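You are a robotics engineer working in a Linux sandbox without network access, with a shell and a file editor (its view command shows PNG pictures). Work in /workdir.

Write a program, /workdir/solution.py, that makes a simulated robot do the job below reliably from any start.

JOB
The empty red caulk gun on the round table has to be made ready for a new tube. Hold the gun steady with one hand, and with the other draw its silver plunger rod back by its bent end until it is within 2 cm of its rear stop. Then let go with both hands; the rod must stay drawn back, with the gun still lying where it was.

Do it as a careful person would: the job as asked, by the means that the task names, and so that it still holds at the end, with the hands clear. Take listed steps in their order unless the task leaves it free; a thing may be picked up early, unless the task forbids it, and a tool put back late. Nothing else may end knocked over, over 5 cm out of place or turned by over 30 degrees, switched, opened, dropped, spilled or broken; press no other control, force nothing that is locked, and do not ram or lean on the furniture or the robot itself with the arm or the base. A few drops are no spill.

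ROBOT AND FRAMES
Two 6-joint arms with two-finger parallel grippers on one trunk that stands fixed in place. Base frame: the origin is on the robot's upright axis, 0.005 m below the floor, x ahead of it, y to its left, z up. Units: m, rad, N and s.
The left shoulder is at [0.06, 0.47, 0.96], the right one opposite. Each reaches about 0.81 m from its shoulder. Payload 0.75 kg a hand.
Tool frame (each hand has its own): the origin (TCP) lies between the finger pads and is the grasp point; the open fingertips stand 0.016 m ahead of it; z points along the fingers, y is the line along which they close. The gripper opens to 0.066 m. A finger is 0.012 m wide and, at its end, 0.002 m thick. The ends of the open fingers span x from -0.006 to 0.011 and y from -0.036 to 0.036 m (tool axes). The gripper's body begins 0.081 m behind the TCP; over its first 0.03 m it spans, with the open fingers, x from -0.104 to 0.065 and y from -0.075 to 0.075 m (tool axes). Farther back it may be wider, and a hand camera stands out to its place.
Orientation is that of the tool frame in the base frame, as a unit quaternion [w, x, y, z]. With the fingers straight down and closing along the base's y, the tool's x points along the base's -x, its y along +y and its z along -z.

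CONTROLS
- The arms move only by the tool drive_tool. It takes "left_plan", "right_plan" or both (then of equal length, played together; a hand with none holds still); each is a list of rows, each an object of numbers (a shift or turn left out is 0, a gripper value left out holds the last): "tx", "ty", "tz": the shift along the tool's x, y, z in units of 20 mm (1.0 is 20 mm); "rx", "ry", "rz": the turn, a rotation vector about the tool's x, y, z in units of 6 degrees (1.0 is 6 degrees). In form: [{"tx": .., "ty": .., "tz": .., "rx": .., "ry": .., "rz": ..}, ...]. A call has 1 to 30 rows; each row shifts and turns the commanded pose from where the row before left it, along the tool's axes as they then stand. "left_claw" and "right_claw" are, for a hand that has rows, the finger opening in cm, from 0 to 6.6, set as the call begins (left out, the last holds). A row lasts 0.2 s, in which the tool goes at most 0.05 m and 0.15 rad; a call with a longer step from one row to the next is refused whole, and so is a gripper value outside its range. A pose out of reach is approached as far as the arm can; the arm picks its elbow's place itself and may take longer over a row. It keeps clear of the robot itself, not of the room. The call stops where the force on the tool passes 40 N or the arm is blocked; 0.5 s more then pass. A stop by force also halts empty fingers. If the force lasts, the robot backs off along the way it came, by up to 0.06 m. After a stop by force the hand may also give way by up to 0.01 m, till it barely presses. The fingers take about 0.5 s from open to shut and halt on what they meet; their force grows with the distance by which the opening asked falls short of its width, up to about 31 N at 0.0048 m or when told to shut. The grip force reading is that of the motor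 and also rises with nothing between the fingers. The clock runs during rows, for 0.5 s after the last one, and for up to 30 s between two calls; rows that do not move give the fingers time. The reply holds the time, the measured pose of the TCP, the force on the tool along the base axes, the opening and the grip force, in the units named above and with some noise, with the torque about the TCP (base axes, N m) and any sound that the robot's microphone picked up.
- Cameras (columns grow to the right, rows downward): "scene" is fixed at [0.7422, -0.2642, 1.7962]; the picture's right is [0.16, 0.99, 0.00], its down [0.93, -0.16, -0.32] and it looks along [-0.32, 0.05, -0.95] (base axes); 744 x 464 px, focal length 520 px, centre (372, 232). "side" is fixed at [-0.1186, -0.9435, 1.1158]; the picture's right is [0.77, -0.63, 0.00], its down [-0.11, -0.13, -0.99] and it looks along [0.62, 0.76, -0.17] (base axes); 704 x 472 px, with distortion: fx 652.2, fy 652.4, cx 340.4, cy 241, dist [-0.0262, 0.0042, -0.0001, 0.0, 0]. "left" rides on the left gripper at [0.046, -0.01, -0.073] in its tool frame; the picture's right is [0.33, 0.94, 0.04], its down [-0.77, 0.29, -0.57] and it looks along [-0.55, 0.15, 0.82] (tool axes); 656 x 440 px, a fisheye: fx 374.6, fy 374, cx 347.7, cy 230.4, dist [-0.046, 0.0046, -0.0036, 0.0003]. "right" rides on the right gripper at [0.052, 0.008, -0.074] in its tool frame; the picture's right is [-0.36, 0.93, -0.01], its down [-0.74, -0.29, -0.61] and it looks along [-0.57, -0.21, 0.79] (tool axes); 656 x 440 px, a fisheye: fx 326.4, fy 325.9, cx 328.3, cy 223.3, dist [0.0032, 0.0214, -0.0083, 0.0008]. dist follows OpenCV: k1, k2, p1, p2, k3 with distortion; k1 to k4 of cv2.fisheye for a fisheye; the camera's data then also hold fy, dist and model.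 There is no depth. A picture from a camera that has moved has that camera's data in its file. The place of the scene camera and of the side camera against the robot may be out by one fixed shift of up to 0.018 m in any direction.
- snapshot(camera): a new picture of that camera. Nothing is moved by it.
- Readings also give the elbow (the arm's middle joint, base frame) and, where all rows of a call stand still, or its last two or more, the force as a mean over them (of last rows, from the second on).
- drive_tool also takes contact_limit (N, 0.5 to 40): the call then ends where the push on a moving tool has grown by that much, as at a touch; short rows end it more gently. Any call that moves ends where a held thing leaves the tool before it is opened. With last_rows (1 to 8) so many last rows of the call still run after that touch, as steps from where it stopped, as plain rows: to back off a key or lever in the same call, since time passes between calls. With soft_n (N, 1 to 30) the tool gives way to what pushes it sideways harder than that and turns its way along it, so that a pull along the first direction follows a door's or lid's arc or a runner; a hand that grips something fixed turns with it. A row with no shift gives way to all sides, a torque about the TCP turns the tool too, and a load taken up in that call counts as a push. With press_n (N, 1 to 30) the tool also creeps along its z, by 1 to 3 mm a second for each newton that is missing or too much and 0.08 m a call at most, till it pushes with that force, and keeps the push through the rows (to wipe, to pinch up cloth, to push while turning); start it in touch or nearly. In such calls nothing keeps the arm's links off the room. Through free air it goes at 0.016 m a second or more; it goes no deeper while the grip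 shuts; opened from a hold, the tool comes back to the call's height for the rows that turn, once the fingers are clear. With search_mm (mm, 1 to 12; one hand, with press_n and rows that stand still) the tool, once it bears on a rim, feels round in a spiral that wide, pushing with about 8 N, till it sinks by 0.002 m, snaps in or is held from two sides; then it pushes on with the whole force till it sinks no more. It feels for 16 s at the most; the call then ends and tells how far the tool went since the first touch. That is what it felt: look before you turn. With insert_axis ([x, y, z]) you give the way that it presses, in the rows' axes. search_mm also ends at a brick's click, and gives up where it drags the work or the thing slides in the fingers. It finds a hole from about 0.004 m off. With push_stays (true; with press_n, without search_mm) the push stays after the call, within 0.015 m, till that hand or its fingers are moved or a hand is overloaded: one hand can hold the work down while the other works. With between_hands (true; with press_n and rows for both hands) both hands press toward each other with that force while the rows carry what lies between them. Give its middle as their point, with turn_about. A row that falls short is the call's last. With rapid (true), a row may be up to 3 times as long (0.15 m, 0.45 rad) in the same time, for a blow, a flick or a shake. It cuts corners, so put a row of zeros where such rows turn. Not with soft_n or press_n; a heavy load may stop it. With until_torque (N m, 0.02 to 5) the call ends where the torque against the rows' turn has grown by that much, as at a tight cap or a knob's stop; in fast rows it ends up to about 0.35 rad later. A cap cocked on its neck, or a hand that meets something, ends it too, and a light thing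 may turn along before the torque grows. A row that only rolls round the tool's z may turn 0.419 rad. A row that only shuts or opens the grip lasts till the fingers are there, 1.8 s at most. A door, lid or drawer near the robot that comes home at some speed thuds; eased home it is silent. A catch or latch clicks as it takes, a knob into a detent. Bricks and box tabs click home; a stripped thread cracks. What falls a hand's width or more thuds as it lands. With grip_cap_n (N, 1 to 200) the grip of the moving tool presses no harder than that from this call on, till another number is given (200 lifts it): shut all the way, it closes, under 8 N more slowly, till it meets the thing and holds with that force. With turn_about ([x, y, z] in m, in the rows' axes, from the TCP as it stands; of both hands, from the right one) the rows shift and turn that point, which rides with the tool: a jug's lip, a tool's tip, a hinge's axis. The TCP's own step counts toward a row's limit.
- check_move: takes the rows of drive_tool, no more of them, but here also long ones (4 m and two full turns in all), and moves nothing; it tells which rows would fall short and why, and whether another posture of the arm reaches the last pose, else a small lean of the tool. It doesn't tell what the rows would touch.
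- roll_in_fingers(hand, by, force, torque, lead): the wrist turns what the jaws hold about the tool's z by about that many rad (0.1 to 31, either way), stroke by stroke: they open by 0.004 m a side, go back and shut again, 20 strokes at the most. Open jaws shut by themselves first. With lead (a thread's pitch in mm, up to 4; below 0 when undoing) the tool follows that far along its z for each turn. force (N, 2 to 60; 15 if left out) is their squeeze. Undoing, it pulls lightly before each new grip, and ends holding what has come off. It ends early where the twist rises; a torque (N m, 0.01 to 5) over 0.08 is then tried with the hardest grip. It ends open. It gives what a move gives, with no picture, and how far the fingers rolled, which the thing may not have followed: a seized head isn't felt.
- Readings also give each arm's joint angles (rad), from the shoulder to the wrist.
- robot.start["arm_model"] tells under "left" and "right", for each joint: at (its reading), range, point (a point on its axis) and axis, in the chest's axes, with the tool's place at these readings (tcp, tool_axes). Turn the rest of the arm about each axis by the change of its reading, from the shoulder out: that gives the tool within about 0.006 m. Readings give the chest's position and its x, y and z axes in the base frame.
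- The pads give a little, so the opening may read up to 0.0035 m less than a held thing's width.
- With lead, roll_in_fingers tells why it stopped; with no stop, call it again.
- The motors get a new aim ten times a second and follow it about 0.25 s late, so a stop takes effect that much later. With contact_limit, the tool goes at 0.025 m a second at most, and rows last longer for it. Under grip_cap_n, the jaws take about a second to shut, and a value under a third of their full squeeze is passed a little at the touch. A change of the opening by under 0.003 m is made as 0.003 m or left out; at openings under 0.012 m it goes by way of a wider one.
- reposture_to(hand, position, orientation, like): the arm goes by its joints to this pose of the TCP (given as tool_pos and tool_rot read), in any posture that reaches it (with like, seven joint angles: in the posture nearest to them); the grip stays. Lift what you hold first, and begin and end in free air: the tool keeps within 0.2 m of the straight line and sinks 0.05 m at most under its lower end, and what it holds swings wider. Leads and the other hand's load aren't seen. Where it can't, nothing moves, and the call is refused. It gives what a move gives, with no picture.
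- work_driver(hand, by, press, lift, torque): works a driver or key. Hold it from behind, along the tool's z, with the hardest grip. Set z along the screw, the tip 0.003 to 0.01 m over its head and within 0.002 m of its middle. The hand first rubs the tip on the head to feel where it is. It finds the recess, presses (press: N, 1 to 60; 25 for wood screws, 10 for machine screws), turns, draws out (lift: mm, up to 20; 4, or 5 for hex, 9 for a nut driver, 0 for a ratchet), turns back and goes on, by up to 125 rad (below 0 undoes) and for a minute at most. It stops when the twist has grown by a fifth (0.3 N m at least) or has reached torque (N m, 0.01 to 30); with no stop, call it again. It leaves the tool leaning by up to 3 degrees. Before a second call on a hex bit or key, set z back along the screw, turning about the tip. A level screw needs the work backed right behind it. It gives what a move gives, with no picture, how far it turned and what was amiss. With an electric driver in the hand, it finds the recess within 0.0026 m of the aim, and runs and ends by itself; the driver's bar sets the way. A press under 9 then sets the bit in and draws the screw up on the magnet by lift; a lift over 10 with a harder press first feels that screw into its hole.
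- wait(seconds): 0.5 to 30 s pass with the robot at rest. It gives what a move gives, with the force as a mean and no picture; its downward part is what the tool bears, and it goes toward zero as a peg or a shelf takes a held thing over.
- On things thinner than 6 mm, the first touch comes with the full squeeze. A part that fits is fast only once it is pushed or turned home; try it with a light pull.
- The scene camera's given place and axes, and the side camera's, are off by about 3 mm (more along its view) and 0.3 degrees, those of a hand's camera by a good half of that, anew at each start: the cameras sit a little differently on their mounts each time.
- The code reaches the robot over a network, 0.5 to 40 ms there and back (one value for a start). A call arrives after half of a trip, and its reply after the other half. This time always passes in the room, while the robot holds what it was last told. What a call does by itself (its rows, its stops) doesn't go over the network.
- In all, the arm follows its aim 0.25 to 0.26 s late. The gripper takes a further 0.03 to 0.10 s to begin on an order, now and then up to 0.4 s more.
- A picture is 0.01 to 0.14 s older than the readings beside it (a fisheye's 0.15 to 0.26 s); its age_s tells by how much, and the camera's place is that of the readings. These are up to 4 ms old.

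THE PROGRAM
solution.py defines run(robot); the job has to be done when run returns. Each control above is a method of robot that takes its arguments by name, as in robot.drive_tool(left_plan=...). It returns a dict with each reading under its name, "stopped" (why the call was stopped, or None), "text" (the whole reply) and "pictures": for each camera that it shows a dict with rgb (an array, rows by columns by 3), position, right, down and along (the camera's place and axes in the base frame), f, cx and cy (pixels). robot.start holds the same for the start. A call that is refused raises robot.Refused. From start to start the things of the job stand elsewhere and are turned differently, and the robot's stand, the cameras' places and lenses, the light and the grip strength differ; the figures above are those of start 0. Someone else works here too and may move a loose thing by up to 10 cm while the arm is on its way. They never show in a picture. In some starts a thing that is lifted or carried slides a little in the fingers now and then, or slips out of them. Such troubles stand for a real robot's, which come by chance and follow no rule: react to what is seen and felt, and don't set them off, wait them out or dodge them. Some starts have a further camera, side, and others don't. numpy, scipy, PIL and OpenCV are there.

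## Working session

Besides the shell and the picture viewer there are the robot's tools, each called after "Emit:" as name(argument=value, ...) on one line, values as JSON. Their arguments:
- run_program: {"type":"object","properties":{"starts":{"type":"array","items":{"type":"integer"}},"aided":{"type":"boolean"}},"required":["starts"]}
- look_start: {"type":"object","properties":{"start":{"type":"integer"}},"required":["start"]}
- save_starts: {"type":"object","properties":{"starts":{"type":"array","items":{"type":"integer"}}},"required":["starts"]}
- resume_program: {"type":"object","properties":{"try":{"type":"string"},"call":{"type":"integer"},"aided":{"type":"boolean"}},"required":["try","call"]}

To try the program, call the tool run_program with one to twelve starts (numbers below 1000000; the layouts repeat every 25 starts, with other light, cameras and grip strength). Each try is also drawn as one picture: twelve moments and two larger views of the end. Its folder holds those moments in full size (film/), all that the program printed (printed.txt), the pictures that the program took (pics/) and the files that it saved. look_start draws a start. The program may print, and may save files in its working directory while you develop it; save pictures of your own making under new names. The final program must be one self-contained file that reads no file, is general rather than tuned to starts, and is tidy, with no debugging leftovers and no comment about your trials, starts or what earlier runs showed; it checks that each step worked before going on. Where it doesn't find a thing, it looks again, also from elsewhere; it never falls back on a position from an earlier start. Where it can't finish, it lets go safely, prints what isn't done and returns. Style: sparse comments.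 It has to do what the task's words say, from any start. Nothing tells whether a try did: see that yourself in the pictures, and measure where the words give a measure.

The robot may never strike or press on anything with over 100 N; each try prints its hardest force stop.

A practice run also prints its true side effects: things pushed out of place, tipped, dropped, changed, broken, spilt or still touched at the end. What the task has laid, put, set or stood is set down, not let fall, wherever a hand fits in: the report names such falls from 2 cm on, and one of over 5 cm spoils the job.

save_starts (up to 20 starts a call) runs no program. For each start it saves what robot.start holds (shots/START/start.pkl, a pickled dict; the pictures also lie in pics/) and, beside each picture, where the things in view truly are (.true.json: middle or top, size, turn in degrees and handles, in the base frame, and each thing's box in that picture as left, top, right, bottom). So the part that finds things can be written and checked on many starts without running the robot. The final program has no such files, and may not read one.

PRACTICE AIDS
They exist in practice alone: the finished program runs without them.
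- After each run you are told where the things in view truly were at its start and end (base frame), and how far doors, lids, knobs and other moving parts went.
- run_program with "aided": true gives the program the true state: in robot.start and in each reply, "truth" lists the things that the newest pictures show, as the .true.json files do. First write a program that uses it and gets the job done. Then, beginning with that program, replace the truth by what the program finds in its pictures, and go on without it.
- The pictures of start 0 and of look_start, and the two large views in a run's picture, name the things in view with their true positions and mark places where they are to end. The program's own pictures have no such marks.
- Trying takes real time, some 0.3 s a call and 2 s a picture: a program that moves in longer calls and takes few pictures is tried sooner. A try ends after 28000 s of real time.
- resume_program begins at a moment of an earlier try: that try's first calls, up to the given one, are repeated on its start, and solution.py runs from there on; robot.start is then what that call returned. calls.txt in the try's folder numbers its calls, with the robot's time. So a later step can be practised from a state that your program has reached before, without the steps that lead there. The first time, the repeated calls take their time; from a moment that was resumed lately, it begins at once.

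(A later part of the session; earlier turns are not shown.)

View /workdir/dev/v.png

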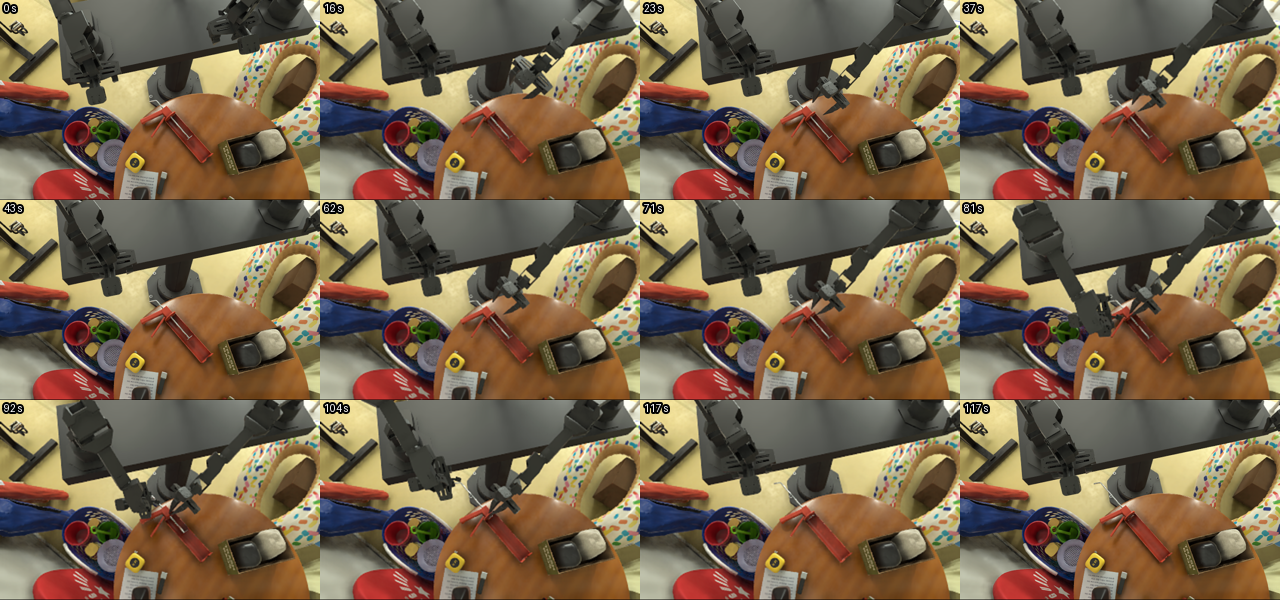

